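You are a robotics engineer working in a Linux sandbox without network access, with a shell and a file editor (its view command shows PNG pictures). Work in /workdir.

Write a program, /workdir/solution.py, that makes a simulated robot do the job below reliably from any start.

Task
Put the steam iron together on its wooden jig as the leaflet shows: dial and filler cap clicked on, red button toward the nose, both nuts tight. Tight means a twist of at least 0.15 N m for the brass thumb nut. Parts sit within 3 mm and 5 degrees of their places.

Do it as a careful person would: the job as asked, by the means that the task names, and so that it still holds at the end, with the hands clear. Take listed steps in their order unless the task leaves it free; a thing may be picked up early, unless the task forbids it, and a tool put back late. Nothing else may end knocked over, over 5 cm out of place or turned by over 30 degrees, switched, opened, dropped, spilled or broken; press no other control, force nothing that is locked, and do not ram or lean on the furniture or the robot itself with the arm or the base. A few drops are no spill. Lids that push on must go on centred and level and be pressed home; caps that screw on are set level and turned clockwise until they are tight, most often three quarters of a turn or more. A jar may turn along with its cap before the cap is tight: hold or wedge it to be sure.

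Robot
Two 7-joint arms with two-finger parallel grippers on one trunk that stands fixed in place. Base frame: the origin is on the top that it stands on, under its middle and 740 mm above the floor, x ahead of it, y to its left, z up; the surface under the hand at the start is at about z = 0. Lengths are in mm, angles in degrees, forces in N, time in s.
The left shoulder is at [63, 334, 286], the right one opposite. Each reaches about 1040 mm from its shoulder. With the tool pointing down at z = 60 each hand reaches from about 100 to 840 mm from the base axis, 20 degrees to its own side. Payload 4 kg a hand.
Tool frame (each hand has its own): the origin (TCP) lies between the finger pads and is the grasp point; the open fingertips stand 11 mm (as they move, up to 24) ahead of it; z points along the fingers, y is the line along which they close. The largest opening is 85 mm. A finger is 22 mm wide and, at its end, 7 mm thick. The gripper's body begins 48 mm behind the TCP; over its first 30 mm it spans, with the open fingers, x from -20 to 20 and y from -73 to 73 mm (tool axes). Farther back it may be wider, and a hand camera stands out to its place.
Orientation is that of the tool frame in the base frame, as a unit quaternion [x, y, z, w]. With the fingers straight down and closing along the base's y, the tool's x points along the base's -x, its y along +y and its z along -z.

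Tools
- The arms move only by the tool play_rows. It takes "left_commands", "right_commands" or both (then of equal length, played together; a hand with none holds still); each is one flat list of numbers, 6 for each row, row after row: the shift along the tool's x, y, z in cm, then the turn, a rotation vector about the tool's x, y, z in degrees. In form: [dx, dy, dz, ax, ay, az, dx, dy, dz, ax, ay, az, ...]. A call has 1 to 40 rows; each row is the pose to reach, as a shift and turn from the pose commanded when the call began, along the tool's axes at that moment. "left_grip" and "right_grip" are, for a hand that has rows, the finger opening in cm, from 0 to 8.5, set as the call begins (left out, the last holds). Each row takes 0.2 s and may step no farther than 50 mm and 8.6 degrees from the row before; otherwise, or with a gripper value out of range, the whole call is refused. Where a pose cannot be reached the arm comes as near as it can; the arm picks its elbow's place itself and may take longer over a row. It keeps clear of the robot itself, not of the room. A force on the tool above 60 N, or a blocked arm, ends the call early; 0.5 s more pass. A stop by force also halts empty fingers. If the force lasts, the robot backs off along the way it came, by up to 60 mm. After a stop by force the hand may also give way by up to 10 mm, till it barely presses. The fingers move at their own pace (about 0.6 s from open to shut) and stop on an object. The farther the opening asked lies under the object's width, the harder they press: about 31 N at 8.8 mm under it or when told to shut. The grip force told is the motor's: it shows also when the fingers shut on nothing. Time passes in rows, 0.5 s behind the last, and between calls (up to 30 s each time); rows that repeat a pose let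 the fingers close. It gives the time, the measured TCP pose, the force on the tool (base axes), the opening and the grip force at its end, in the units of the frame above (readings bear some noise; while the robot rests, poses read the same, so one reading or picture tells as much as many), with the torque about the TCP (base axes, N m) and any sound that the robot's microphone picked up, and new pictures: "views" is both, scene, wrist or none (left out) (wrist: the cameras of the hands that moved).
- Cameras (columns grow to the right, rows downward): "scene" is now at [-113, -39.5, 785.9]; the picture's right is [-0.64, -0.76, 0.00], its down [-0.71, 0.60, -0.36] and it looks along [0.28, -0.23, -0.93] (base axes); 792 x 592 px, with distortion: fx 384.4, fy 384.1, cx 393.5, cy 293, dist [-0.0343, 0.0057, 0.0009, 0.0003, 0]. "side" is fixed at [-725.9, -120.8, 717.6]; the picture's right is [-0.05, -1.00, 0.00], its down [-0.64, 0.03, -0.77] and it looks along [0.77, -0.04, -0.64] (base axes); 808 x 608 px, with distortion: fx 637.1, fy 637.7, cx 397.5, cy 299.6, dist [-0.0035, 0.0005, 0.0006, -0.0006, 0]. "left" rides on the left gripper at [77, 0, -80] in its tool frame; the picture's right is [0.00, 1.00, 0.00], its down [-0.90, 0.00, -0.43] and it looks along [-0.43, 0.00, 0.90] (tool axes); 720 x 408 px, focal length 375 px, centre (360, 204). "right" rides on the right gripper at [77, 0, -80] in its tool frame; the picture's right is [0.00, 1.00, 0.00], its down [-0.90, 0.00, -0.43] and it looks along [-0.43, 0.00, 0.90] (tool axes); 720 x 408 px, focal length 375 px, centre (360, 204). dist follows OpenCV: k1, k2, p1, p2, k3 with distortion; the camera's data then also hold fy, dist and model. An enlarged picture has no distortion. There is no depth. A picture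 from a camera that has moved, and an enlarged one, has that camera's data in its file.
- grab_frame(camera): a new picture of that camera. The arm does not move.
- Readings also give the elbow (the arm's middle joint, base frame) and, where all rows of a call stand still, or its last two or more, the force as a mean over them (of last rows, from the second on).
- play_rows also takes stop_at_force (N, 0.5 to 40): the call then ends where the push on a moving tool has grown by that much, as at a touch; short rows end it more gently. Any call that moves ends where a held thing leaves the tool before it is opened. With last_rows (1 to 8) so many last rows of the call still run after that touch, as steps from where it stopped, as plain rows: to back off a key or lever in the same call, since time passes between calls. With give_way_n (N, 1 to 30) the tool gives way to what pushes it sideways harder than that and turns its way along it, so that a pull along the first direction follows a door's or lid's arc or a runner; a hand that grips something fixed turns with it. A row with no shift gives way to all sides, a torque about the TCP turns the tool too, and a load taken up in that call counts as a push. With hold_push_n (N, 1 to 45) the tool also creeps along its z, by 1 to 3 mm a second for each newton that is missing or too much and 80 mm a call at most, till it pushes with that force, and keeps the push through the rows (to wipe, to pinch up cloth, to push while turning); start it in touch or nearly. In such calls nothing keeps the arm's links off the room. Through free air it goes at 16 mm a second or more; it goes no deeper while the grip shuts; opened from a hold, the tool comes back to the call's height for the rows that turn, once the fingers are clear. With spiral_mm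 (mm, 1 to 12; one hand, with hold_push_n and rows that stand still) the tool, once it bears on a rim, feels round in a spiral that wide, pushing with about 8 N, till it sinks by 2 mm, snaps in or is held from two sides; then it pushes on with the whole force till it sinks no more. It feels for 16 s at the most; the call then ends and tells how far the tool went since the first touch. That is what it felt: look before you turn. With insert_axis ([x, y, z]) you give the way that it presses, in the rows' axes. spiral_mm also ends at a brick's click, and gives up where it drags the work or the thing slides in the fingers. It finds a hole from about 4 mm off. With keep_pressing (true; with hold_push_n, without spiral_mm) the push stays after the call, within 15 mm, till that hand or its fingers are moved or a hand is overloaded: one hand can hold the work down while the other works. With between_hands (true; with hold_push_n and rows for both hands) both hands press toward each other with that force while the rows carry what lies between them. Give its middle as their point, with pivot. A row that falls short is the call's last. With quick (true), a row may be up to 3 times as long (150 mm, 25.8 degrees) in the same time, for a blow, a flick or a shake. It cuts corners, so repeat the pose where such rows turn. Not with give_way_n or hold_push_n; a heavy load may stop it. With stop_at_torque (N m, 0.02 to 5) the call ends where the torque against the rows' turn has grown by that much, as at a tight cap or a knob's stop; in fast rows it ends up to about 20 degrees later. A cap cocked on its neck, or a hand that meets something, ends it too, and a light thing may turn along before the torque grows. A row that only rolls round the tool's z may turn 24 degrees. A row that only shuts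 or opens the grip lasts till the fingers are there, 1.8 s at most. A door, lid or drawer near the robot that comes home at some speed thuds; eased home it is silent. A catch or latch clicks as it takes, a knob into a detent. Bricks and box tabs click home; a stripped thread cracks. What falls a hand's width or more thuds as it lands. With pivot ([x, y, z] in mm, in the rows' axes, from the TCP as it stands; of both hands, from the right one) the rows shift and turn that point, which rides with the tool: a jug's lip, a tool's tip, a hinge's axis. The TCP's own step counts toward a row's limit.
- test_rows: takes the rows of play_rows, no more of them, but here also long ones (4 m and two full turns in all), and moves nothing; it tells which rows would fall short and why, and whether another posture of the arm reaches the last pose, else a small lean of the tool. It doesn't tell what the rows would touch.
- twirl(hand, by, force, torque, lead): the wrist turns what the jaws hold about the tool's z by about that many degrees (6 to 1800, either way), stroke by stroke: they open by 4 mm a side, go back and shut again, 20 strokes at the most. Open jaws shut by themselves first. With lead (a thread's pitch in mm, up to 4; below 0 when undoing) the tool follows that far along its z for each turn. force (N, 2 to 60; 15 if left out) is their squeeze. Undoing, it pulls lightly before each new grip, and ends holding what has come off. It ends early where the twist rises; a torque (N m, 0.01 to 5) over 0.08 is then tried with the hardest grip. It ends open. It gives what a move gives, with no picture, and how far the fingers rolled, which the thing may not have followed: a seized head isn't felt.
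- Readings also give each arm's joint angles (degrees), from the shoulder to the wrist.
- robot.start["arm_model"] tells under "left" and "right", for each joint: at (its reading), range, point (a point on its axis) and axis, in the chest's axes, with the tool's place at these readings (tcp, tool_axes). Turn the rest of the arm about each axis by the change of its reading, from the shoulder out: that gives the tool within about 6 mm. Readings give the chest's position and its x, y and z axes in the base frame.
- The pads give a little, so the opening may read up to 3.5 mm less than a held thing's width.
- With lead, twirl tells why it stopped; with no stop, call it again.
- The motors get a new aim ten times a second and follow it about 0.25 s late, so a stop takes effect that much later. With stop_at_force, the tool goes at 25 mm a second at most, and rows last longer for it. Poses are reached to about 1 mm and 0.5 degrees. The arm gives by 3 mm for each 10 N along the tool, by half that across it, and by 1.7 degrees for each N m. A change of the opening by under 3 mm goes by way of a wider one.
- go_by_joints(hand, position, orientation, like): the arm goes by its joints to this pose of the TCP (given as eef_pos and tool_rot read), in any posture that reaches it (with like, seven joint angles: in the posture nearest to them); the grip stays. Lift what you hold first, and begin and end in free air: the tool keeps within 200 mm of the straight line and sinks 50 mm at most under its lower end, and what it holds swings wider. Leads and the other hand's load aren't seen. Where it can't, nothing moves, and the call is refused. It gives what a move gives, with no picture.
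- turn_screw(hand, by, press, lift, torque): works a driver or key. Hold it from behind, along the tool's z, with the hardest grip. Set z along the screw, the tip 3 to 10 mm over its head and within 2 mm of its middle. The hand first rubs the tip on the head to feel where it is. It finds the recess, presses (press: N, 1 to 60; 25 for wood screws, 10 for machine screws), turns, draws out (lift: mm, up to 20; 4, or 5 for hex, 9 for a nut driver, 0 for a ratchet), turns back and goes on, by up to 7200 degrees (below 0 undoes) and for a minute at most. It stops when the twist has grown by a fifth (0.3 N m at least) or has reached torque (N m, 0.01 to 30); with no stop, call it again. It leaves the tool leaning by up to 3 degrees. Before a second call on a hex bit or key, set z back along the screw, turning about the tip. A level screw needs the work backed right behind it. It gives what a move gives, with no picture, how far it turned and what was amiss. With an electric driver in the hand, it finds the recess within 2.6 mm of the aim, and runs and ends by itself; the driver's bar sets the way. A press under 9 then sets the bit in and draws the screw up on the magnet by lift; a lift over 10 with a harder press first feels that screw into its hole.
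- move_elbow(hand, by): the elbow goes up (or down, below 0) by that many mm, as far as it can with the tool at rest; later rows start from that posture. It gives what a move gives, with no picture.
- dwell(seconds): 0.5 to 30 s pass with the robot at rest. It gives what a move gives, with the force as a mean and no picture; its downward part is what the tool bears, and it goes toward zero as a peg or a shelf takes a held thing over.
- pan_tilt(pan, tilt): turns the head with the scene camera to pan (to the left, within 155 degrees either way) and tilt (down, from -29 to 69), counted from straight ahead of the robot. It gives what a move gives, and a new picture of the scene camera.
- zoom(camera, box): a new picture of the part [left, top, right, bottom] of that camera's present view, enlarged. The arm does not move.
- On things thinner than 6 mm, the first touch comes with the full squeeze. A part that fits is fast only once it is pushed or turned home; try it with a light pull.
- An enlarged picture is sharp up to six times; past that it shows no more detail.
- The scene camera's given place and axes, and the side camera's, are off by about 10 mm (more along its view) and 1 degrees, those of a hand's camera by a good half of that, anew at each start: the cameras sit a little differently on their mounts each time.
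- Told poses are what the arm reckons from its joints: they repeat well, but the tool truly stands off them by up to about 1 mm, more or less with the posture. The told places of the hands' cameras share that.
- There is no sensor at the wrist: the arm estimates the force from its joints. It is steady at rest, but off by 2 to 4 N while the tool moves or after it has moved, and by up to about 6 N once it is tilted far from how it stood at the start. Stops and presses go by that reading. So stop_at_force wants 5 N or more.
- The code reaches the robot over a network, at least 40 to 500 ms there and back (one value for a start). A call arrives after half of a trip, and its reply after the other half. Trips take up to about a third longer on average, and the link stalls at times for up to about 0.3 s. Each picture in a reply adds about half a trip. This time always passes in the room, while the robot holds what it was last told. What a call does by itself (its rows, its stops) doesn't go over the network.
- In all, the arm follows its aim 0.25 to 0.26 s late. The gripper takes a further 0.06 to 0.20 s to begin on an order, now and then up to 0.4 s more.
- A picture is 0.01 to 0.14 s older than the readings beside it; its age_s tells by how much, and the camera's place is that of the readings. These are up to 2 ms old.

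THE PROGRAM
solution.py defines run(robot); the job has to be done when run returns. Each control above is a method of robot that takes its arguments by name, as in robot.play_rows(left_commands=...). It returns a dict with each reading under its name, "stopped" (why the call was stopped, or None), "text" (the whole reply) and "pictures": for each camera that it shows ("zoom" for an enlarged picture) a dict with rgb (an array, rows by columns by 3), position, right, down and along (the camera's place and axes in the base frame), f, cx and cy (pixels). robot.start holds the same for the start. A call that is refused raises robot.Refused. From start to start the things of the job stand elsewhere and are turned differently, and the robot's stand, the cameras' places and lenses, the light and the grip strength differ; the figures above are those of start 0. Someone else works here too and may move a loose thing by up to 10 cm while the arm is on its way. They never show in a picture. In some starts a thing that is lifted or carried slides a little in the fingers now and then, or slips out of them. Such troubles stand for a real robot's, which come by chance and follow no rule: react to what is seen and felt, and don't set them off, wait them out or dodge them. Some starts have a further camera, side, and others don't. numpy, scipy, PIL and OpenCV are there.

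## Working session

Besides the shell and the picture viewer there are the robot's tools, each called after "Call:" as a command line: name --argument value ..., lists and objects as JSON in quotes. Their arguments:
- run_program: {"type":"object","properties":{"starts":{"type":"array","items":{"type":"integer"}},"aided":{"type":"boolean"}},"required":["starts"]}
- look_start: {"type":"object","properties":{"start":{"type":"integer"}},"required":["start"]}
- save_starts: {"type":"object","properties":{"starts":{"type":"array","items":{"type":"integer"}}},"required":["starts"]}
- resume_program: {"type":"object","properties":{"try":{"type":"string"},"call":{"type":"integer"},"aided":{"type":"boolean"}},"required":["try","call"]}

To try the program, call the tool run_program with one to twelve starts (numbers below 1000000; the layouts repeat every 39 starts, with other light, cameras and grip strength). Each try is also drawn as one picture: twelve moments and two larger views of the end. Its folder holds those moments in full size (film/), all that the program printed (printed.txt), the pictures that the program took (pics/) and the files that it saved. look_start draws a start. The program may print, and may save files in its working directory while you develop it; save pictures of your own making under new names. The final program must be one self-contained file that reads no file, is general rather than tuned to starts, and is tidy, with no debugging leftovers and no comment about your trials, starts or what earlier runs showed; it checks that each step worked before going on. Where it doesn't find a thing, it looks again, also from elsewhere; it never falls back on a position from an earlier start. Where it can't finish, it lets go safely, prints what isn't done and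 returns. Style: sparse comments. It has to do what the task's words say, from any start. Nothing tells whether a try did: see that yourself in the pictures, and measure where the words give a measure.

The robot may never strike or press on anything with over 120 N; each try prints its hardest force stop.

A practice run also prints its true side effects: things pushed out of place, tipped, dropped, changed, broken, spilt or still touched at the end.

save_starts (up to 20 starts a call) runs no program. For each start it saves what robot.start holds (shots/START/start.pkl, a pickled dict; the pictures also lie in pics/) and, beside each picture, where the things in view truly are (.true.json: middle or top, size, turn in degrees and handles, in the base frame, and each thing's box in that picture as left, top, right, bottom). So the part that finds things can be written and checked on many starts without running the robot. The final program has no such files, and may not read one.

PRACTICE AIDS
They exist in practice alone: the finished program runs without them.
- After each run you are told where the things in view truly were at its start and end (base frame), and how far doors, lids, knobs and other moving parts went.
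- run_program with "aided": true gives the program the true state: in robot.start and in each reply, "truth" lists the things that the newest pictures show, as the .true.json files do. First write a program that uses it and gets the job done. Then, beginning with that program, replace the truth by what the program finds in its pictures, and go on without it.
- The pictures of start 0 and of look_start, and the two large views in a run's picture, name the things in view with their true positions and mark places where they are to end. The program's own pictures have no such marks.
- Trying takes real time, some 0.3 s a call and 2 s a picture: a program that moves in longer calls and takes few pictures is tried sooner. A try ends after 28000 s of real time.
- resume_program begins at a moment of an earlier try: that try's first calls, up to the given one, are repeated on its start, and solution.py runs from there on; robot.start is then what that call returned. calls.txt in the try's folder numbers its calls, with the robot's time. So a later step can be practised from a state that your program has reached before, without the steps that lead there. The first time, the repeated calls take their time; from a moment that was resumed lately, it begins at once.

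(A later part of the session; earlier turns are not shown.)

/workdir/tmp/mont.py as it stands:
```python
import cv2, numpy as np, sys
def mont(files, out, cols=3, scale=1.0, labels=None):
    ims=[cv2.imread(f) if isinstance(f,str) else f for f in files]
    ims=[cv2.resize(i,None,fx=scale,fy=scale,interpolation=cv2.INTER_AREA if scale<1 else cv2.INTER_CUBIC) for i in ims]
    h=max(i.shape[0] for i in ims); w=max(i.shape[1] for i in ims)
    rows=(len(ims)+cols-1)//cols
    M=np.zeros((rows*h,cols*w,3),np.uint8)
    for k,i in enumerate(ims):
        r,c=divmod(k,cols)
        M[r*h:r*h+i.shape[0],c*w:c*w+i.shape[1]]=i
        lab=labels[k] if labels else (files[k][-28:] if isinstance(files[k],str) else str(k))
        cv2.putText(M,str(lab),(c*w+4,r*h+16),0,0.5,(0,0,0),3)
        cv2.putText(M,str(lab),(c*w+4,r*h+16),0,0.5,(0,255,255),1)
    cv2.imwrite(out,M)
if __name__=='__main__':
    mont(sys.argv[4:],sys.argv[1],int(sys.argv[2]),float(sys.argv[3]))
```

View /workdir/tmp/m1.png

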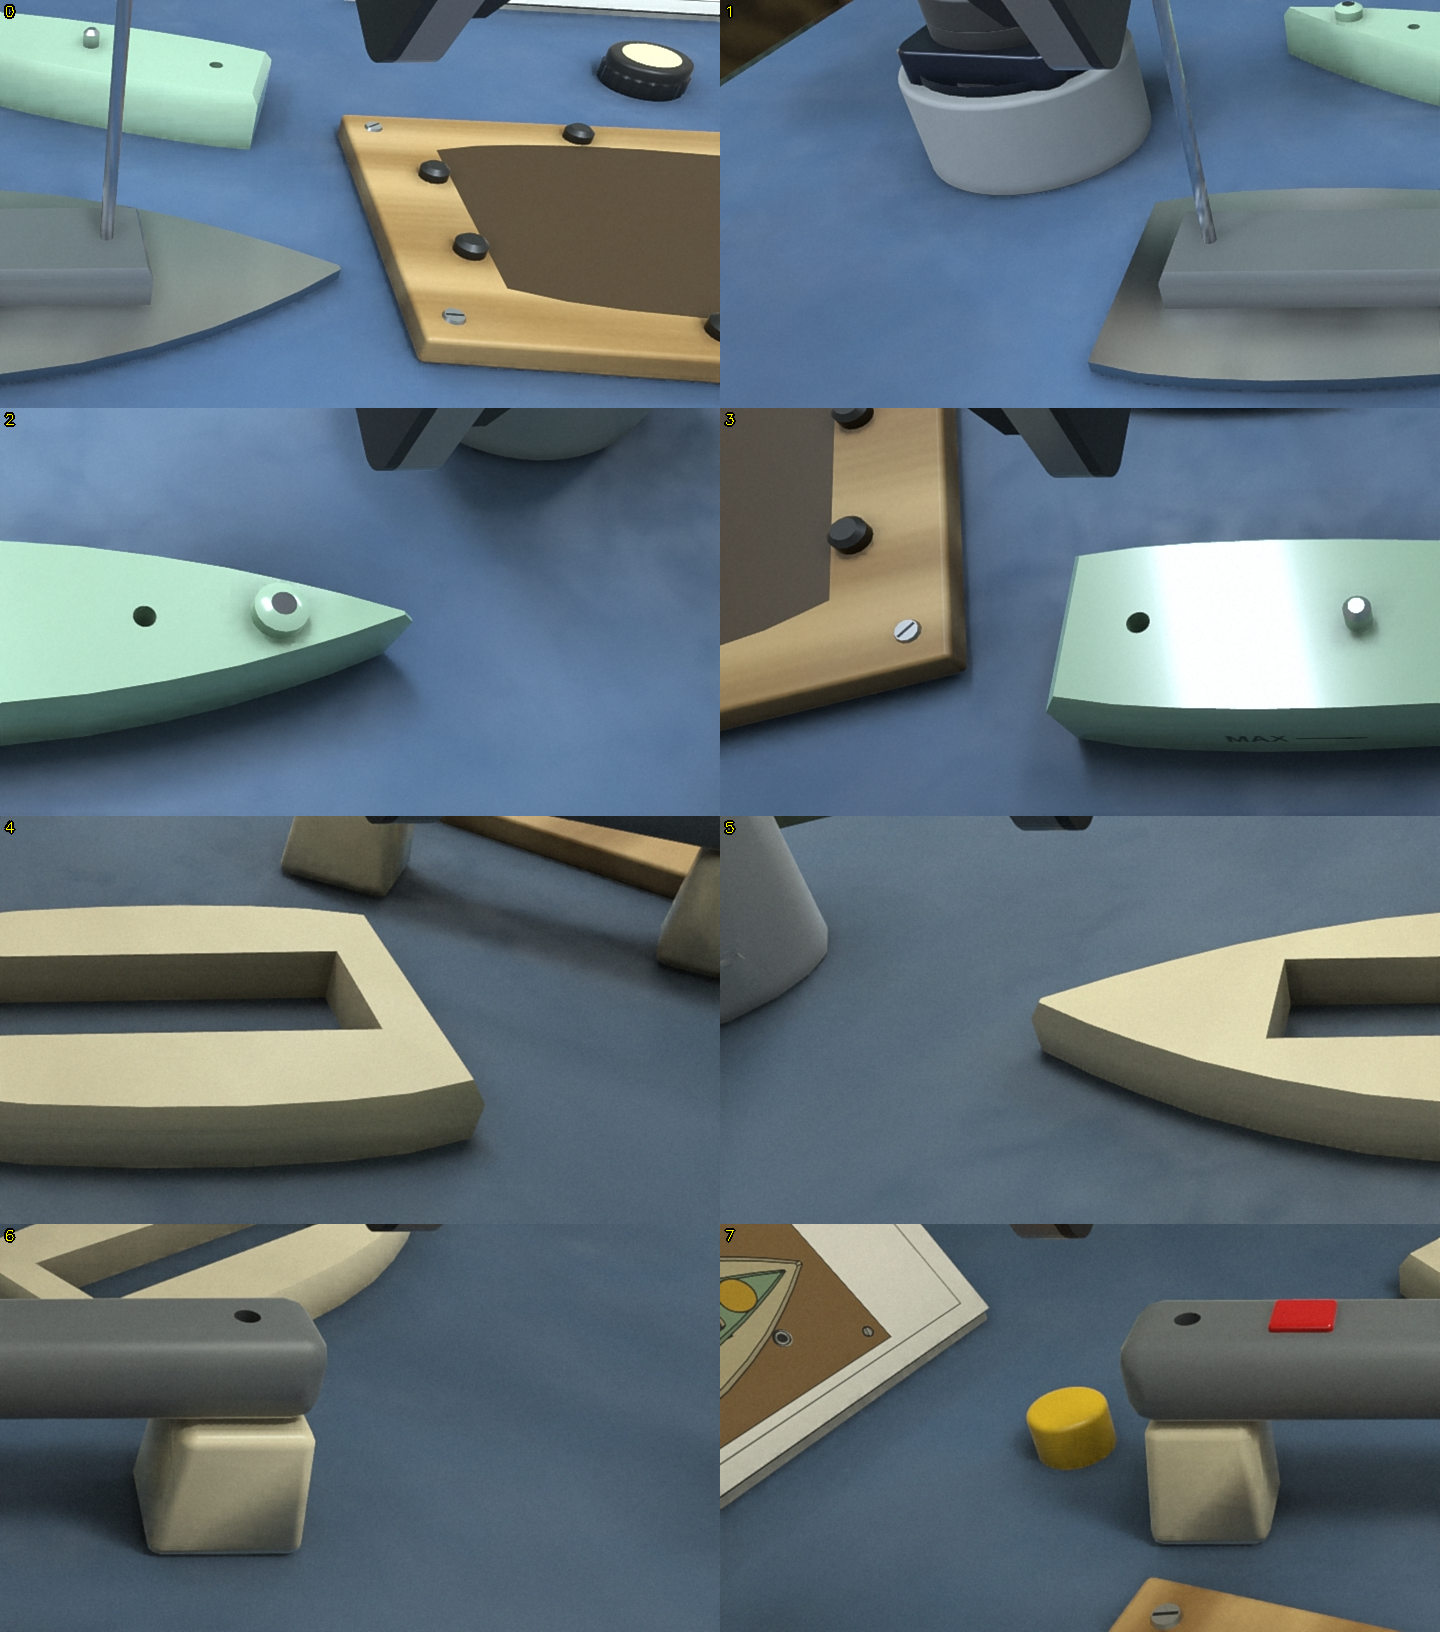

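View /workdir/tmp/m2.png

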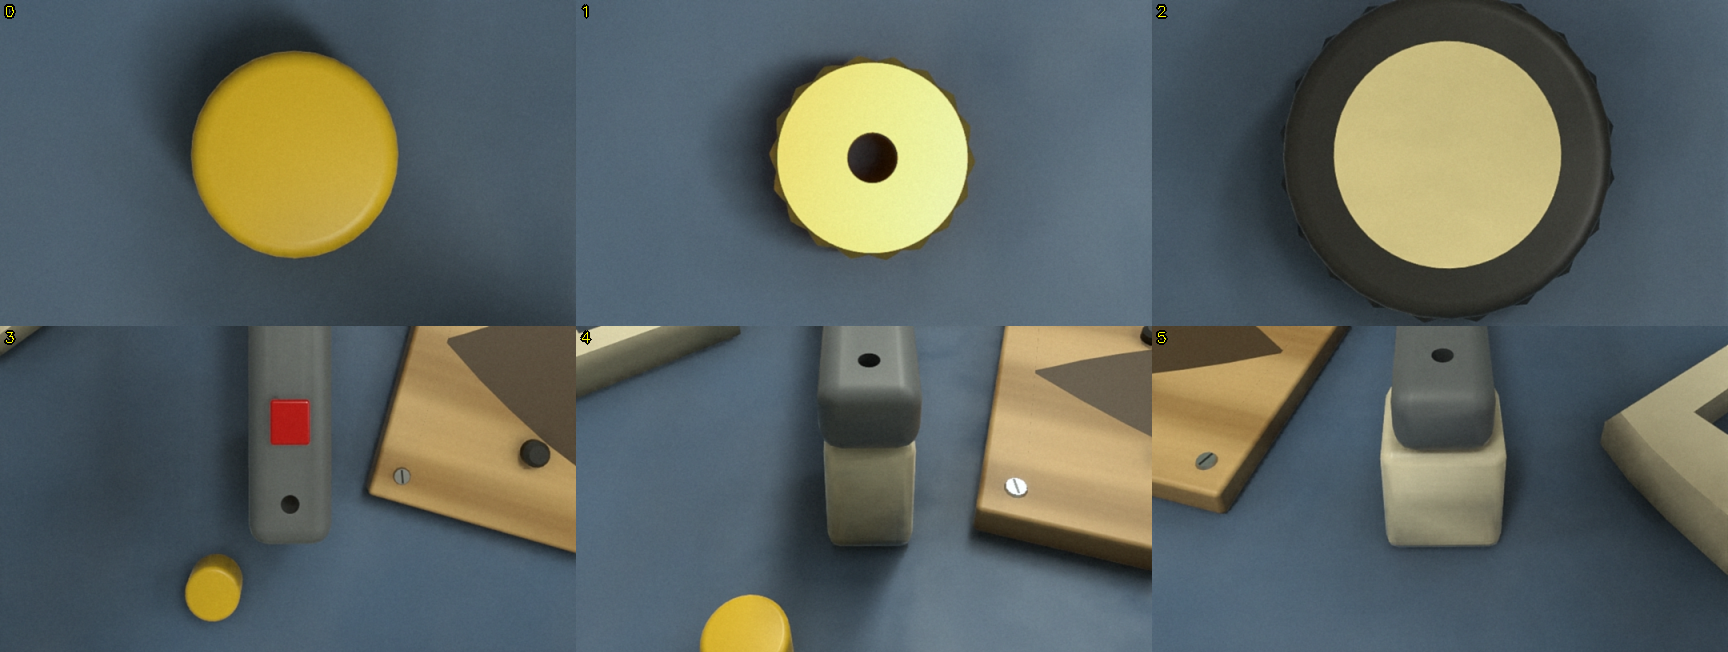

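```bash
cd /workdir; python3 - <<'E'
import pickle,sys,cv2,numpy as np
from scipy.spatial.transform import Rotation as Rot
np.set_printoptions(precision=3,suppress=True,linewidth=160)
for st in (12,10):
    T,L=pickle.load(open(f'runs/005_start{st}/data.pkl','rb'))
    for l in L[:12]:
        p,R=l['pose']; c=l['pics'][0]
        Rc=np.stack([c['right'],c['down'],c['along']],1)
        print(R.T@(c['position']-p), (R.T@Rc).T.ravel(), c['f'],c['cx'],c['cy'],c['age_s'])
    print({k:v for k,v in L[10]['pics'][1].items() if k!='rgb'})
import glob
for i in range(0,39,3):
    s=pickle.load(open(f'shots/{i}/start.pkl','rb'))
    print(i,[(k,p['f'],p['cx'],p['cy'],p['rgb'].shape[:2],p.get('dist',[0])[0]) for k,p in s['pictures'].items() if k!='side'], s['pictures']['left']['position']-s['left_eef_pos'])
E
```

```text
[ 77.125  -0.121 -79.921] [ 0.001  1.    -0.001 -0.904  0.001 -0.428 -0.428  0.001  0.904] 374.9 360.0 204.0 0.032
[ 77.38   -0.254 -79.837] [ 0.     1.    -0.002 -0.903 -0.001 -0.43  -0.43   0.002  0.903] 374.9 360.0 204.0 0.03
[ 77.057  -0.068 -79.809] [ 0.001  1.    -0.002 -0.902  0.    -0.432 -0.432  0.003  0.902] 374.9 360.0 204.0 0.032
[ 76.913   0.122 -79.991] [ 0.001  1.     0.    -0.902  0.001 -0.431 -0.431  0.     0.902] 374.9 360.0 204.0 0.031
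[ 76.741   0.246 -79.854] [ 0.     1.     0.002 -0.903  0.001 -0.431 -0.431 -0.002  0.903] 374.9 360.0 204.0 0.021
[ 76.619   0.081 -79.917] [-0.001  1.     0.003 -0.903  0.001 -0.43  -0.43  -0.003  0.903] 374.9 360.0 204.0 0.038
[ 76.9    -0.034 -79.8  ] [-0.002  1.     0.    -0.903 -0.002 -0.429 -0.429 -0.001  0.903] 374.9 360.0 204.0 0.052
[ 77.181  -0.252 -79.947] [ 0.001  1.    -0.002 -0.904 -0.    -0.429 -0.429  0.002  0.903] 374.9 360.0 204.0 0.043
[ 77.041  -0.052 -79.81 ] [-0.001  1.    -0.002 -0.903 -0.002 -0.429 -0.429  0.001  0.903] 374.9 360.0 204.0 0.031
[ 77.164  -0.058 -80.307] [-0.002  1.    -0.002 -0.903 -0.002 -0.429 -0.43   0.001  0.903] 374.9 360.0 204.0 0.05
[ 76.999   0.255 -79.873] [-0.001  1.    -0.002 -0.902 -0.002 -0.432 -0.432  0.001  0.902] 374.9 360.0 204.0 0.031
[ 77.083   0.441 -79.886] [-0.     1.    -0.001 -0.902 -0.001 -0.431 -0.431  0.001  0.902] 374.9 360.0 204.0 0.037
{'position': array([207.4, -83.3, 360.1]), 'right': array([ 0.995,  0.102, -0.003]), 'down': array([ 0.102, -0.995,  0.008]), 'along': array([-0.002, -0.009, -1.   ]), 'f': 899.7, 'cx': 720.0, 'cy': 204.0, 'age_s': 0.023}
[ 76.902  -0.333 -79.601] [-0.001  1.     0.    -0.903 -0.001 -0.43  -0.431 -0.001  0.903] 374.9 360.0 204.0 0.048
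[ 76.943   0.055 -79.874] [-0.001  1.    -0.    -0.903 -0.001 -0.43  -0.43  -0.     0.903] 374.9 360.0 204.0 0.026
[ 77.2    -0.054 -79.8  ] [-0.     1.     0.001 -0.903 -0.    -0.43  -0.43  -0.001  0.903] 374.9 360.0 204.0 0.044
[ 76.362   0.22  -79.825] [-0.002  1.     0.001 -0.903 -0.001 -0.429 -0.429 -0.001  0.903] 374.9 360.0 204.0 0.025
[ 76.928   0.115 -79.534] [-0.002  1.    -0.001 -0.903 -0.002 -0.43  -0.43   0.     0.903] 374.9 360.0 204.0 0.028
[ 77.103  -0.14  -79.935] [-0.002  1.    -0.001 -0.903 -0.002 -0.43  -0.43  -0.     0.903] 374.9 360.0 204.0 0.023
[ 76.835   0.168 -79.566] [-0.001  1.     0.001 -0.902 -0.001 -0.431 -0.431 -0.001  0.902] 374.9 360.0 204.0 0.029
[ 76.377  -0.273 -80.205] [ 0.     1.    -0.001 -0.903 -0.    -0.43  -0.43   0.001  0.903] 374.9 360.0 204.0 0.034
[ 76.699  -0.036 -79.9  ] [-0.001  1.    -0.    -0.903 -0.001 -0.43  -0.43  -0.     0.903] 374.9 360.0 204.0 0.041
[ 76.775  -0.134 -79.849] [-0.001  1.     0.001 -0.903 -0.001 -0.43  -0.43  -0.001  0.903] 374.9 360.0 204.0 0.022
[ 77.405  -0.023 -79.847] [-0.001  1.    -0.001 -0.902 -0.001 -0.431 -0.431 -0.     0.902] 374.9 360.0 204.0 0.033
[ 77.256  -0.41  -80.064] [-0.     1.    -0.    -0.902 -0.    -0.431 -0.431  0.     0.902] 374.9 360.0 204.0 0.042
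{'position': array([338.6, -55.7, 261.5]), 'right': array([ 0.774, -0.633,  0.001]), 'down': array([-0.57 , -0.697,  0.435]), 'along': array([-0.275, -0.337, -0.9  ]), 'f': 749.8, 'cx': 360.0, 'cy': 408.0, 'age_s': 0.039}
0 [('scene', 384.4, 393.5, 293.0, (592, 792), np.float64(-0.0343)), ('right', 374.9, 360.0, 204.0, (408, 720), 0), ('left', 374.9, 360.0, 204.0, (408, 720), 0)] [-76.3  -1.2  80.3]
3 [('scene', 388.3, 393.5, 293.0, (592, 792), np.float64(-0.0343)), ('right', 374.9, 360.0, 204.0, (408, 720), 0), ('left', 374.9, 360.0, 204.0, (408, 720), 0)] [-75.7   0.4  80.3]
6 [('scene', 362.5, 393.5, 293.0, (592, 792), np.float64(-0.0343)), ('right', 374.9, 360.0, 204.0, (408, 720), 0), ('left', 374.9, 360.0, 204.0, (408, 720), 0)] [-78.5   1.   80.7]
9 [('scene', 381.4, 393.5, 293.0, (592, 792), np.float64(-0.0343)), ('right', 374.9, 360.0, 204.0, (408, 720), 0), ('left', 374.9, 360.0, 204.0, (408, 720), 0)] [-76.1  -0.7  80.2]
12 [('scene', 423.3, 393.5, 293.0, (592, 792), np.float64(-0.0343)), ('right', 374.9, 360.0, 204.0, (408, 720), 0), ('left', 374.9, 360.0, 204.0, (408, 720), 0)] [-78.1  -0.3  80.5]
15 [('scene', 324.2, 393.5, 293.0, (592, 792), np.float64(-0.0343)), ('right', 374.9, 360.0, 204.0, (408, 720), 0), ('left', 374.9, 360.0, 204.0, (408, 720), 0)] [-77.2   2.   80.6]
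18 [('scene', 391.6, 393.5, 293.0, (592, 792), np.float64(-0.0343)), ('right', 374.9, 360.0, 204.0, (408, 720), 0), ('left', 374.9, 360.0, 204.0, (408, 720), 0)] [-77.2  -1.5  80.4]
21 [('scene', 408.0, 393.5, 293.0, (592, 792), np.float64(-0.0343)), ('right', 374.9, 360.0, 204.0, (408, 720), 0), ('left', 374.9, 360.0, 204.0, (408, 720), 0)] [-77.7   1.1  80.4]
24 [('scene', 378.8, 393.5, 293.0, (592, 792), np.float64(-0.0343)), ('right', 374.9, 360.0, 204.0, (408, 720), 0), ('left', 374.9, 360.0, 204.0, (408, 720), 0)] [-77.   -1.4  80.4]
27 [('scene', 422.9, 393.5, 293.0, (592, 792), np.float64(-0.0343)), ('right', 374.9, 360.0, 204.0, (408, 720), 0), ('left', 374.9, 360.0, 204.0, (408, 720), 0)] [-77.8  -1.4  80.2]
30 [('scene', 406.5, 393.5, 293.0, (592, 792), np.float64(-0.0343)), ('right', 374.9, 360.0, 204.0, (408, 720), 0), ('left', 374.9, 360.0, 204.0, (408, 720), 0)] [-77.7  -1.6  80.4]
33 [('scene', 409.8, 393.5, 293.0, (592, 792), np.float64(-0.0343)), ('right', 374.9, 360.0, 204.0, (408, 720), 0), ('left', 374.9, 360.0, 204.0, (408, 720), 0)] [-75.2  -0.1  80.4]
36 [('scene', 344.5, 393.5, 293.0, (592, 792), np.float64(-0.0343)), ('right', 374.9, 360.0, 204.0, (408, 720), 0), ('left', 374.9, 360.0, 204.0, (408, 720), 0)] [-75.8  -1.   80.4]
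```

```bash
cd /workdir; cat > tmp/ortho.py <<'E'
import pickle,sys,cv2,json,numpy as np
from scipy.spatial.transform import Rotation as Rot
np.set_printoptions(precision=2,suppress=True,linewidth=160)
def load(base):
    c=json.load(open(base+'.json')); c={k:(np.array(v) if isinstance(v,list) else v) for k,v in c.items()}
    c['rgb']=cv2.imread(base+'.png')[...,::-1]; return c
def proj(c,P):
    d=P-c['position']; z=d@c['along']
    return np.stack([c['cx']+c['f']*(d@c['right'])/z-.5,c['cy']+c['f']*(d@c['down'])/z-.5],-1)
def back(c,uv,z):
    uv=np.atleast_2d(uv)+.5
    d=c['along']+((uv[:,:1]-c['cx'])*c['right']+(uv[:,1:]-c['cy'])*c['down'])/c['f']
    return c['position']+d*((z-c['position'][2])/d[:,2:])
E
python3 - <<'E'
import sys; sys.path.insert(0,'tmp')
from ortho import *
c=load('runs/003_start4/pics/006_zoom')
im=cv2.GaussianBlur(c['rgb'],(0,0),0.8).astype(float)
m=((im[...,0]<125)&(im[...,0]>im[...,2]+10)&(im[...,0]>60)).astype(np.uint8)
m=cv2.morphologyEx(m,cv2.MORPH_OPEN,np.ones((3,3)))
cs,_=cv2.findContours(m,0,1); k=max(cs,key=cv2.contourArea)[:,0]
P=back(c,k,12)[:,:2]
a=back(c,[[97,199],[103.5,394],[677,269]],12)[:,:2]
o=(a[0]+a[1])/2; ex=a[2]-o; print(np.linalg.norm(ex),np.linalg.norm(a[0]-a[1])); L=np.linalg.norm(ex); ex/=L; ey=np.array([-ex[1],ex[0]])
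Q=(P-o)@np.stack([ex,ey],1)*250/L
ap=cv2.approxPolyDP(Q.astype(np.float32),0.45,True)[:,0]; print(ap)
for x in range(5,250,10):
    s=Q[abs(Q[:,0]-x)<1]; print(x,round(s[s[:,1]>0,1].mean(),2),round(s[s[:,1]<0,1].mean(),2),end=' | ')
print()
print((back(c,[[81,240],[85,347],[242,157],[260,421],[553,194],[574,351]],17)[:,:2]-o)@np.stack([ex,ey],1)*250/L)
print((back(c,[[43,167],[49,434],[663,140],[706,404],[16,148],[23,463],[685,118],[736,428]],12)[:,:2]-o)@np.stack([ex,ey],1)*250/L)
print(o,ex)
E
```

```text
248.70162841834457 91.98959288082321
[[-16.96 -25.7 ]
 [-15.29 -27.17]
 [-14.91 -29.03]
 [-12.   -31.94]
 [ -0.57 -32.95]
 [  0.33 -46.24]
 [ 17.44 -51.15]
 [ 36.69 -53.89]
 [ 59.78 -55.01]
 [ 60.99 -55.97]
 [ 64.45 -54.33]
 [ 66.97 -54.46]
 [ 68.54 -56.34]
 [ 69.38 -56.38]
 [ 71.14 -55.11]
 [ 89.69 -55.1 ]
 [108.39 -53.29]
 [119.83 -52.94]
 [147.81 -47.93]
 [173.26 -40.45]
 [192.54 -32.61]
 [196.   -32.31]
 [198.04 -29.62]
 [201.09 -29.3 ]
 [203.02 -27.53]
 [215.88 -21.13]
 [232.72 -11.56]
 [242.33  -4.89]
 [249.43  -0.93]
 [249.77   1.45]
 [231.35  13.45]
 [212.92  23.61]
 [202.08  28.55]
 [199.63  30.14]
 [199.37  31.63]
 [196.41  32.76]
 [194.6   32.35]
 [173.01  40.82]
 [147.2   48.55]
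 [127.5   51.5 ]
 [123.16  52.71]
 [ 83.83  55.12]
 [ 62.13  55.67]
 [ 57.66  54.88]
 [ 36.35  53.92]
 [ 17.24  51.35]
 [  0.78  46.69]
 [ -0.57  45.76]
 [ -1.34  33.5 ]
 [ -7.88  34.3 ]
 [-12.71  33.56]
 [-12.32  31.58]
 [-11.01  31.52]
 [ -8.79  32.88]
 [ -6.17  32.75]
 [ -4.01  31.67]
 [ -1.89  29.13]
 [ -2.07  22.33]
 [ -0.78  21.79]
 [ -0.12  14.04]
 [ -0.54 -16.74]
 [ -1.42 -17.63]
 [ -6.52 -16.45]
 [ -8.67 -16.81]
 [ -8.69 -17.74]
 [ -5.27 -17.91]
 [ -3.59 -18.92]
 [ -1.54 -21.81]
 [ -1.22 -26.  ]
 [ -2.14 -28.27]
 [ -4.32 -30.47]
 [ -8.16 -31.2 ]
 [ -9.85 -30.66]
 [-11.92 -28.72]
 [-13.13 -25.42]
 [-13.05 -21.72]
 [-12.13 -18.97]
 [-13.85 -19.35]
 [-13.9  -21.68]
 [-15.65 -23.91]
 [-16.93 -24.31]]
5 47.72 -47.47 | 15 50.47 -50.31 | 25 52.22 -52.06 | 35 53.48 -53.36 | 45 54.37 -54.3 | 55 55.01 -54.78 | 65 55.53 -54.44 | 75 55.05 -55.11 | 85 55.07 -54.88 | 95 54.58 -54.46 | 105 54.09 -53.76 | 115 53.11 -53.16 | 125 52.13 -51.92 | 135 50.54 -50.04 | 145 48.65 -48.25 | 155 46.08 -45.65 | 165 43.07 -42.81 | 175 39.83 -39.53 | 185 35.99 -35.66 | 195 32.63 -32.26 | 205 27.23 -26.58 | 215 22.33 -21.46 | 225 16.68 -15.92 | 235 10.95 -9.89 | 245 4.47 -3.47 | 
[[ -7.41  24.  ]
 [ -6.92 -26.48]
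 [ 64.58  61.36]
 [ 65.03 -63.49]
 [199.57  36.42]
 [199.53 -38.32]]
[[-23.6   63.33]
 [-23.14 -63.11]
 [252.95  63.59]
 [253.12 -63.02]
 [-35.46  73.5 ]
 [-34.15 -75.44]
 [264.39  74.28]
 [264.04 -74.34]]
[262.42  17.29] [-0.01 -1.  ]
```

```bash
cd /workdir; mkdir -p src; cat > src/a_head.py <<'E'
"""Puts the steam iron together on its jig. Lengths in mm, angles in degrees, poses as 4x4 matrices."""
import cv2
import numpy as np
from numpy.linalg import inv, norm
from scipy.spatial.transform import Rotation

HANDS = ("left", "right")
EX, EY, EZ = np.eye(3)


class Trouble(Exception):
    """A step did not work out."""


def pose(p=(0, 0, 0), turn=(0, 0, 0)):
    T = np.eye(4)
    T[:3, :3] = Rotation.from_rotvec(np.array(turn, float), degrees=True).as_matrix()
    T[:3, 3] = p
    return T


def flat(x, y, z=0.0, yaw=0.0):
    return pose((x, y, z), (0, 0, yaw))


def downward(p, yaw, pitch=0.0, roll=0.0):
    """Fingers down, the camera toward yaw. Pitch raises the camera's side."""
    return pose(p, (0, 0, yaw)) @ np.diag([1.0, -1, -1, 1]) @ pose(turn=(0, pitch, 0)) @ pose(turn=(roll, 0, 0))


def raised(T, dz):
    return flat(0, 0, dz) @ T


def apply(T, points):
    return np.asarray(points, float) @ T[:3, :3].T + T[:3, 3]


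def turn_of(T):
    return Rotation.from_matrix(T[:3, :3]).as_rotvec(degrees=True)


def yaw_of(T):
    return np.degrees(np.arctan2(T[1, 0], T[0, 0]))


def lean_of(T):
    return np.degrees(np.arccos(np.clip(T[2, 2], -1, 1)))


def unit(v):
    return v / (norm(v, axis=-1, keepdims=True) + 1e-12)


def wrap(angle):
    return (angle + 180) % 360 - 180

E
cat > src/b_mesh.py <<'E'

# ---------------------------------------------------------------- shapes

def ring(xy, z):
    return np.c_[xy, np.full(len(xy), float(z))]


def circle(x, y, r, z, n=20):
    a = np.arange(n) * 2 * np.pi / n
    return ring(np.c_[x + r * np.cos(a), y + r * np.sin(a)], z)


def rect(x0, x1, half, z, cut=0.0):
    if cut:
        return outline([x0, x0 + cut, x1 - cut, x1], [half - cut, half, half, half - cut], z)
    return outline([x0, x1], [half, half], z)


def outline(xs, halves, z):
    xs, halves = np.array(xs, float), np.array(halves, float)
    return ring(np.c_[np.r_[xs, xs[::-1]], np.r_[-halves, halves[::-1]]], z)


def lathe(x, y, profile, n=20):
    return [circle(x, y, r, z, n) for r, z in profile]


class Shape:
    """Convex solids (stacks of rings) and flat marks (ring, +1 if darker inside), sampled along their edges."""

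    def __init__(self, solids, marks=(), spacing=3.0, counts=None):
        self.planes, edges = [], []
        for k, rings in enumerate(solids):
            V = np.array(rings)
            W = np.roll(V, -1, axis=1)
            side = unit(np.cross(W[:-1] - V[1:], W[1:] - V[:-1]))
            lid = np.tile(EZ, (1, V.shape[1], 1))
            face = np.concatenate([-lid, side, lid])
            for a, b, n1, n2 in ((V, W, face[:-1], face[1:]), (V[:-1], V[1:], side, np.roll(side, 1, axis=1))):
                e = np.concatenate([a, b, n1, n2], axis=2).reshape(-1, 12)
                edges.append(np.c_[e, np.full(len(e), k), np.zeros(len(e))])
            normals = np.r_[side.reshape(-1, 3), [-EZ, EZ]]
            self.planes.append((normals, (normals @ V.reshape(-1, 3).T).max(axis=1)))
        for V, polarity in marks:
            up = np.tile(EZ, (len(V), 1))
            edges.append(np.c_[V, np.roll(V, -1, axis=0), up, up, np.full(len(V), -1), np.full(len(V), polarity)])
        e = np.concatenate(edges)
        span = e[:, 3:6] - e[:, :3]
        self.counts = np.maximum(1, np.round(norm(span, axis=1) / spacing)).astype(int) if counts is None else counts
        i = np.repeat(np.arange(len(e)), self.counts)
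        along = (np.arange(len(i)) - (np.cumsum(self.counts) - self.counts)[i] + 0.5) / self.counts[i]
        self.points, self.tangents = e[i, :3] + span[i] * along[:, None], unit(span)[i]
        self.n1, self.n2, self.owner, self.polarity = e[i, 6:9], e[i, 9:12], e[i, 12], e[i, 13]
        self.sharp = ((self.n1 * self.n2).sum(axis=1) < 0.62) | (self.owner < 0)

    def hides(self, points, eye, owner=None):
        hidden = np.zeros(len(points), bool)
        for k, (normals, offsets) in enumerate(self.planes):
            a = points @ normals.T - offsets + 0.3
            b = normals @ eye - offsets + 0.3
            t = a / np.where(np.abs(a - b) < 1e-9, 1e-9, a - b)
            enter = np.where(a > 0, np.where(b < 0, t, 2), 0).max(axis=1)
            leave = np.where((b > 0) & (a <= 0), t, 1).min(axis=1)
            hidden |= (enter < leave) & (True if owner is None else owner != k)
        return hidden

    def seen_from(self, eye):
        ray = unit(eye - self.points)
        a, b = (ray * self.n1).sum(axis=1), (ray * self.n2).sum(axis=1)
        i = np.flatnonzero((a * b < 0) | (self.sharp & (a > 0.1) & (b > 0.1)))
        return i[~self.hides(self.points[i], eye, self.owner[i])]

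E
cat > src/c_view.py <<'E'

# ---------------------------------------------------------------- fitting shapes to pictures

class View:
    """A picture with its camera's pose; `covers` lists (shape, pose from the camera) that hide what lies behind."""

    def __init__(self, picture):
        self.f, self.centre = picture["f"], np.array([picture["cx"], picture["cy"]]) - 0.5
        self.T = np.eye(4)
        axes = np.stack([picture[k] for k in ("right", "down", "along")], axis=1)
        self.T[:3, :3] = Rotation.from_matrix(axes).as_matrix()
        self.T[:3, 3] = picture["position"]
        self.rgb = np.ascontiguousarray(picture["rgb"])
        if picture.get("dist") is not None:
            cx, cy = self.centre
            lens = np.array([[self.f, 0, cx], [0, picture.get("fy", self.f), cy], [0, 0, 1]])
            plain = np.array([[self.f, 0, cx], [0, self.f, cy], [0, 0, 1]])
            self.rgb = cv2.undistort(self.rgb, lens, np.array(picture["dist"], float), None, plain)
        self.size = np.array(self.rgb.shape[1::-1])
        self.soft = cv2.GaussianBlur(self.rgb.astype(np.float32), (0, 0), 0.9)
        self.covers = []

    def pixels(self, points):
        return self.f * points[..., :2] / np.maximum(points[..., 2:], 1.0) + self.centre

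    def project(self, points):
        return self.pixels(apply(inv(self.T), points))

    def on_plane(self, uv, z):
        uv = np.atleast_2d(uv)
        rays = np.c_[(uv - self.centre) / self.f, np.ones(len(uv))] @ self.T[:3, :3].T
        return self.T[:3, 3] + rays * (z - self.T[2, 3]) / np.minimum(rays[:, 2:], -1e-3)

    def colours(self, uv):
        uv = uv.astype(np.float32)
        return cv2.remap(self.soft, uv[..., 0], uv[..., 1], cv2.INTER_LINEAR, borderMode=cv2.BORDER_REPLICATE)

    def in_sight(self, points, margin=4):
        uv = self.pixels(points)
        ok = (points[:, 2] > 20) & ((uv > margin) & (uv < self.size - margin)).all(axis=1)
        for shape, T in self.covers:
            i, back = np.flatnonzero(ok), inv(T)
            ok[i[shape.hides(apply(back, points[i]), back[:3, 3])]] = False
        return ok

    def edges(self, shape, T, reach):
        """For the shape at T (from the camera): sample numbers, their normals in the picture, edges found, weights."""
        i = shape.seen_from(inv(T)[:3, 3])
        i = i[self.in_sight(apply(T, shape.points[i]))]
        if not len(i):
            return i, np.zeros((0, 2)), np.zeros((0, 2)), np.zeros(0)
        uv = self.pixels(apply(T, shape.points[i]))
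        along = unit(self.pixels(apply(T, shape.points[i] + 0.1 * shape.tangents[i])) - uv)
        normal = np.c_[-along[:, 1], along[:, 0]]
        s = np.arange(-int(reach) - 2, int(reach) + 3)
        line = uv[:, None] + s[:, None] * normal[:, None]
        profile = sum(self.colours(line + k * along[:, None]) for k in (-1.5, 0, 1.5)) / 3
        slope = (profile[:, 2:] - profile[:, :-2]) / 2
        g = norm(slope, axis=2) * (slope.sum(axis=2) * shape.polarity[i, None] >= 0)
        before, peak, after = g[:, :-2], g[:, 1:-1], g[:, 2:]
        strength = np.where((peak >= before) & (peak > after) & (peak > 2), peak / (peak + 12), 0)
        j = (strength * np.exp(-0.7 * (s[2:-2] / reach) ** 2)).argmax(axis=1)
        a, b, c, weight = (m[np.arange(len(j)), j] for m in (before, peak, after, strength))
        shift = s[2:-2][j] + np.clip(0.5 * (a - c) / np.minimum(a - 2 * b + c, -1e-6), -0.5, 0.5)
        return i, normal, uv + shift[:, None] * normal, weight


def fit(terms, x, spread, reaches):
    """Moves x so that each (view, shape, x -> pose from the camera) lies on its edges. Reaches are in mm.

    Returns x, the share of samples that met an edge, their number, and the standard errors of x."""
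    x, spread = np.array(x, float), np.array(spread, float)
    first, steps = x.copy(), np.eye(len(x)) * 1e-3
    for reach in reaches:
        found = []
        for view, shape, place in terms:
            T = place(x)
            scale = view.f / max(np.median(apply(T, shape.points[::10])[:, 2]), 50)
            pixels = np.clip(reach * scale, 2, 45)
            found.append((*view.edges(shape, T, pixels), pixels))
        weight = np.concatenate([f[3] for f in found])
        limit = np.concatenate([np.full(len(f[0]), f[4]) for f in found])

        def misses(x):
            return np.concatenate([((view.pixels(apply(place(x), shape.points[i])) - uv) * normal).sum(axis=1)
                                   for (view, shape, place), (i, normal, uv, _, _) in zip(terms, found)])

        r = misses(x)
        J = np.stack([(misses(x + d) - r) / 1e-3 for d in steps], axis=1)
        move = np.zeros(len(x))
        for width in (1.2, 0.9, 0.7, 0.6, 0.6):
            w = weight * np.maximum(0, 1 - ((r + J @ move) / (width * limit)) ** 2) ** 2
            H = J.T @ (J * w[:, None]) + np.diag(spread ** -2)
            move = -np.linalg.solve(H, J.T @ (w * r) + (x - first) / spread ** 2)
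        x = x + move
    met = (np.abs(r + J @ move) < np.maximum(1.2, 0.5 * limit)) & (weight > 0.2)
    return x, met.sum() / max(len(met), 1), len(met), np.sqrt(np.diag(inv(H)))

E
cat > tmp/dev.py <<'E'
import pickle,sys,json,os
sys.path.insert(0,'/workdir/tmp')
from mont import mont
for f in ('a_head','b_mesh','c_view'): exec(open(f'/workdir/src/{f}.py').read())
np.set_printoptions(precision=2,suppress=True,linewidth=170)
def draw(view,shape,T,img=None,col=(255,0,255),s=1):
    if img is None: img=cv2.resize(view.rgb[...,::-1],None,fx=s,fy=s,interpolation=cv2.INTER_CUBIC)
    i=shape.seen_from(inv(T)[:3,3]); P=apply(T,shape.points[i]); ok=view.in_sight(P)
    for u in (view.pixels(P[ok])+.5)*s-.5: cv2.circle(img,(int(u[0]*16),int(u[1]*16)),12,col,-1,cv2.LINE_AA,4)
    return img
def shapefit(build,par,free,views,place,x,spread,reaches,spacing=3):
    """par: dict of arrays; place(view,x)"""
    par={k:np.atleast_1d(np.array(v,float)) for k,v in par.items()}
    keys=[k for k in par if k in free or free=='all']; nx=len(x)
    def unpack(y):
        p=dict(par); o=nx
        for k in keys: p[k]=y[o:o+len(par[k])]; o+=len(par[k])
        return {k:(v if len(v)>1 else v[0]) for k,v in p.items()}
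    y=np.r_[x,np.concatenate([par[k] for k in keys]) if keys else []]; y0=y.copy(); sp=np.r_[spread,np.full(len(y)-nx,2.0)]
    counts=Shape(*build(unpack(y)),spacing=spacing).counts
    mk=lambda y:Shape(*build(unpack(y)),counts=counts)
    for reach in reaches:
        S=mk(y); F=[]
        for v in views:
            T=place(v,y[:nx]); px=np.clip(reach*v.f/T[2,3],2,40); F.append((*v.edges(S,T,px),px))
        wt=np.concatenate([f[3] for f in F]); lim=np.concatenate([np.full(len(f[0]),f[4]) for f in F])
        def res(y):
            S=mk(y); return np.concatenate([((v.pixels(apply(place(v,y[:nx]),S.points[f[0]]))-f[2])*f[1]).sum(1) for v,f in zip(views,F)])
        r=res(y); J=np.stack([(res(y+d)-r)/1e-3 for d in np.eye(len(y))*1e-3],1); mv=np.zeros(len(y))
        for wd in (1.2,.9,.7,.6,.6):
            w=wt*np.maximum(0,1-((r+J@mv)/(wd*lim))**2)**2; H=J.T@(J*w[:,None])+np.diag(sp**-2.); mv=-np.linalg.solve(H,J.T@(w*r)+(y-y0)/sp**2)
        y=y+mv; e=r+J@mv
    print('rms',np.sqrt((w*e*e).sum()/w.sum()).round(3),'inl',((abs(e)<1.2)&(wt>.2)).mean().round(2),len(e))
    return y[:nx],unpack(y),mk(y)
def data(st):
    T,L=pickle.load(open(f'/workdir/runs/005_start{st}/data.pkl','rb'))
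    for k,l in enumerate(L):
        l['views']=[View(p) for p in l['pics']]
        Tt=np.eye(4); Tt[:3,:3]=l['pose'][1]; Tt[:3,3]=l['pose'][0]
        for v in l['views']: v.tool=Tt; v.k=k; v.T=l['views'][0].T
    return T,L
E
cat > tmp/fitjig.py <<'E'
exec(open('/workdir/tmp/dev.py').read())
XS=np.array([0,17,37,61,90,120,147.5,173,195,215,232,250])-125
def jig(p):
    x0,x1,hw=p['board']; z=p['z']
    solids=[[rect(x0,x1,hw,0,1),rect(x0,x1,hw,z-1.2,1),rect(x0+1.2,x1-1.2,hw-1.2,z,.5)]]
    for x,y in p['pegs'].reshape(3,2):
        for s in (1,-1): solids.append(lathe(x,y*s,[(p['pr'][0],z),(p['pr'][0],z+p['ph'][0]),(p['pr'][1],z+p['ph'][1])],16))
    marks=[(outline(np.r_[XS[:-1],p['tip']],p['w'],p['mz']),1)]
    for x in p['sx']:
        for s in (1,-1): marks.append((circle(x,s*p['sy'],p['sr'],z+p['sz'],12),0))
    return solids,marks
par=dict(board=[-160,140,75],z=12,mz=12.2,pegs=[-132,25,-60,62,74,37],pr=[6,4],ph=[4,7],w=[46,51,53.8,55,54.8,52.7,48.2,40.6,31.8,22,12.5,1],tip=125,sx=[-148,128],sy=63,sr=4,sz=.5)
MOUNT=np.eye(4); MOUNT[:3,3]=[77,0,-80]; MOUNT[:3,:3]=Rotation.from_matrix(np.array([[0,1,0],[-.9026,0,-.4305],[-.4305,0,.9026]]).T).as_matrix()
if __name__=='__main__':
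  for st in (12,10):
    T,L=data(st); V=[l['views'][0] for l in L if l['name']=='jig']
    v=V[2 if st==12 else 1]; im=v.soft
    m=((im[...,0]<150)&(im[...,0]>im[...,2]+6)&(im[...,0]<im[...,2]+50)).astype(np.uint8); m=cv2.morphologyEx(m,cv2.MORPH_OPEN,np.ones((9,9)))
    k=max(cv2.findContours(m,0,1)[0],key=cv2.contourArea)[:,0]; P=v.on_plane(k,12)[:,:2].astype(np.float32); r=cv2.minAreaRect(P); print(r)
    M=cv2.moments(P); c=np.array([M['m10'],M['m01']])/M['m00']; yaw=np.degrees(np.arctan2(*(P[norm(P-c,axis=1).argmax()]-c)[::-1]))
    x0=[*(c+18*np.array([np.cos(np.radians(yaw)),np.sin(np.radians(yaw))])),yaw,0,0,0,0,0,0]
    for mode in ('cam','tool'):
        pl=(lambda v,x:inv(v.T@pose(x[3:6],x[6:9]))@flat(x[0],x[1],0,x[2])) if mode=='cam' else (lambda v,x:inv(v.tool@MOUNT@pose(x[3:6],x[6:9]))@flat(x[0],x[1],0,x[2]))
        x,p,S=shapefit(jig,par,[],V,pl,x0,[50,50,20,8,8,8,2,2,2],[15,10,6,4,2,2,1.5]); print(st,mode,x)
        x,p,S=shapefit(jig,par,'all',V,pl,x,[50,50,20,8,8,8,2,2,2],[2,1.5,1.5,1]); print(st,mode,x); print({k:np.round(v,2).tolist() for k,v in p.items()})
        for v in V:
            T0=pl(v,x); y,sh,n,se=fit([(v,S,lambda y:T0@pose(y[:3],y[3:]))],np.zeros(6),[5]*6,[2,1,1]); print('   ',y,round(sh,2),n)
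    if st==12: mont([draw(v,S,pl(v,x)) for v in V[:4]],'/workdir/tmp/m1.png',2,1)
E
time python3 tmp/fitjig.py
```

```text
((500.67498779296875, -35.42676544189453), (250.43165588378906, 113.64590454101562), 0.20332440733909607)
rms 0.262 inl 0.87 4946
12 cam [510.49 -40.16  -0.23   1.6    4.3   -0.28  -0.41   0.68   0.61]
rms 0.223 inl 0.88 3209
12 cam [510.6  -40.19  -0.17   1.59   3.89  -0.38  -0.47   0.69   0.56]
{'board': [-160.22, 139.85, 74.84], 'z': 12.15, 'mz': 12.2, 'pegs': [-132.45, 25.1, -60.45, 62.46, 75.28, 37.42], 'pr': [5.96, 4.56], 'ph': [2.74, 6.22], 'w': [46.0, 51.0, 53.8, 55.0, 54.8, 52.7, 48.2, 40.6, 31.8, 22.0, 12.5, 1.0], 'tip': 125.0, 'sx': [-148.0, 128.0], 'sy': 63.0, 'sr': 4.0, 'sz': 0.5}
    [ 0.19 -0.05  0.23 -0.3   0.13  0.02] 0.96 636
    [-0.06  0.08 -0.33 -0.2  -0.01  0.01] 0.94 742
    [-0.05  0.02  0.3  -0.4  -0.06  0.01] 0.95 744
    [-0.12  0.26  0.12 -0.26 -0.11 -0.  ] 0.83 743
    [-0.13 -0.02  0.21 -0.12 -0.15  0.  ] 0.96 522
    [-0.15  0.04 -0.04 -0.   -0.02  0.01] 0.91 745
    [ 0.   -0.1  -0.19  0.13 -0.03 -0.03] 0.83 744
rms 0.296 inl 0.87 4948
12 tool [509.86 -39.92  -0.16   1.73   5.28  -0.15  -0.23   0.65   0.54]
rms 0.3 inl 0.87 3484
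12 tool [509.76 -39.89  -0.14   1.64   4.65  -1.17  -0.34   0.67   0.53]
{'board': [-160.4, 140.23, 75.04], 'z': 12.45, 'mz': 12.2, 'pegs': [-132.68, 25.16, -60.34, 62.6, 75.58, 37.46], 'pr': [5.92, 4.63], 'ph': [3.16, 6.46], 'w': [46.0, 51.0, 53.8, 55.0, 54.8, 52.7, 48.2, 40.6, 31.8, 22.0, 12.5, 1.0], 'tip': 125.0, 'sx': [-148.67, 128.3], 'sy': 63.16, 'sr': 3.91, 'sz': -0.07}
    [-0.26 -0.05  0.4  -0.3   0.28 -0.02] 0.96 633
    [ 0.05  0.21 -0.11 -0.08 -0.03  0.01] 0.93 743
    [-0.13 -0.04  0.64 -0.24  0.13  0.01] 0.96 744
    [ 0.31  0.3   0.23 -0.12 -0.1  -0.03] 0.83 744
    [ 0.14  0.05  0.55 -0.06 -0.   -0.01] 0.96 522
    [-0.12 -0.17  0.26 -0.09  0.13 -0.02] 0.92 744
    [ 0.34 -0.2   0.24  0.1  -0.06  0.07] 0.81 742
((305.79473876953125, 244.1812744140625), (253.7852783203125, 119.82762908935547), 89.80684661865234)
rms 0.326 inl 0.85 3429
10 cam [309.58 240.32 -90.82   3.43  -0.04   4.93   0.17  -0.41   1.18]
rms 0.287 inl 0.89 3260
10 cam [309.53 240.22 -90.84   3.35  -0.54   5.41   0.09  -0.39   1.2 ]
{'board': [-159.89, 139.52, 74.58], 'z': 12.35, 'mz': 12.05, 'pegs': [-132.09, 24.99, -60.16, 62.12, 74.91, 37.18], 'pr': [5.84, 4.16], 'ph': [3.37, 5.87], 'w': [45.83, 50.77, 53.65, 54.85, 54.82, 52.8, 48.12, 40.52, 31.65, 21.9, 12.31, 1.01], 'tip': 124.59, 'sx': [-148.0, 128.0], 'sy': 63.0, 'sr': 4.0, 'sz': 0.5}
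    [ 0.06 -0.26 -0.22 -0.06  0.09 -0.01] 0.78 552
    [-0.04  0.16  0.37 -0.46 -0.05  0.02] 0.89 463
    [ 0.16 -0.19  0.01  0.07 -0.03 -0.04] 0.79 545
    [-0.11 -0.24  0.21 -0.07 -0.04 -0.04] 0.93 440
    [-0.12  0.33 -0.24 -0.31 -0.03 -0.03] 0.93 437
rms 0.342 inl 0.85 3431
10 tool [309.37 240.04 -91.21   5.4    0.08   5.29   0.24  -0.8    1.6 ]
rms 0.314 inl 0.84 2257
10 tool [309.27 239.8  -91.33   5.36  -0.1    4.93   0.18  -0.79   1.71]
{'board': [-160.11, 139.68, 74.63], 'z': 12.82, 'mz': 12.2, 'pegs': [-132.29, 25.01, -60.29, 62.22, 75.01, 37.27], 'pr': [5.86, 4.35], 'ph': [3.14, 5.75], 'w': [46.0, 51.0, 53.8, 55.0, 54.8, 52.7, 48.2, 40.6, 31.8, 22.0, 12.5, 1.0], 'tip': 125.0, 'sx': [-148.0, 128.0], 'sy': 63.0, 'sr': 4.0, 'sz': 0.5}
    [ 0.4  -0.15 -0.23  0.06  0.23 -0.08] 0.79 546
    [-0.12 -0.    0.13 -0.82 -0.01  0.07] 0.91 461
    [-0.15  0.01  0.04  0.03 -0.12 -0.16] 0.8 547
    [-0.03 -0.43  0.39  0.05 -0.07 -0.1 ] 0.92 439
    [ 0.07  0.5  -0.05 -0.37 -0.1  -0.13] 0.94 435
real	0m3.598s
user	0m4.469s
sys	0m0.602s
```

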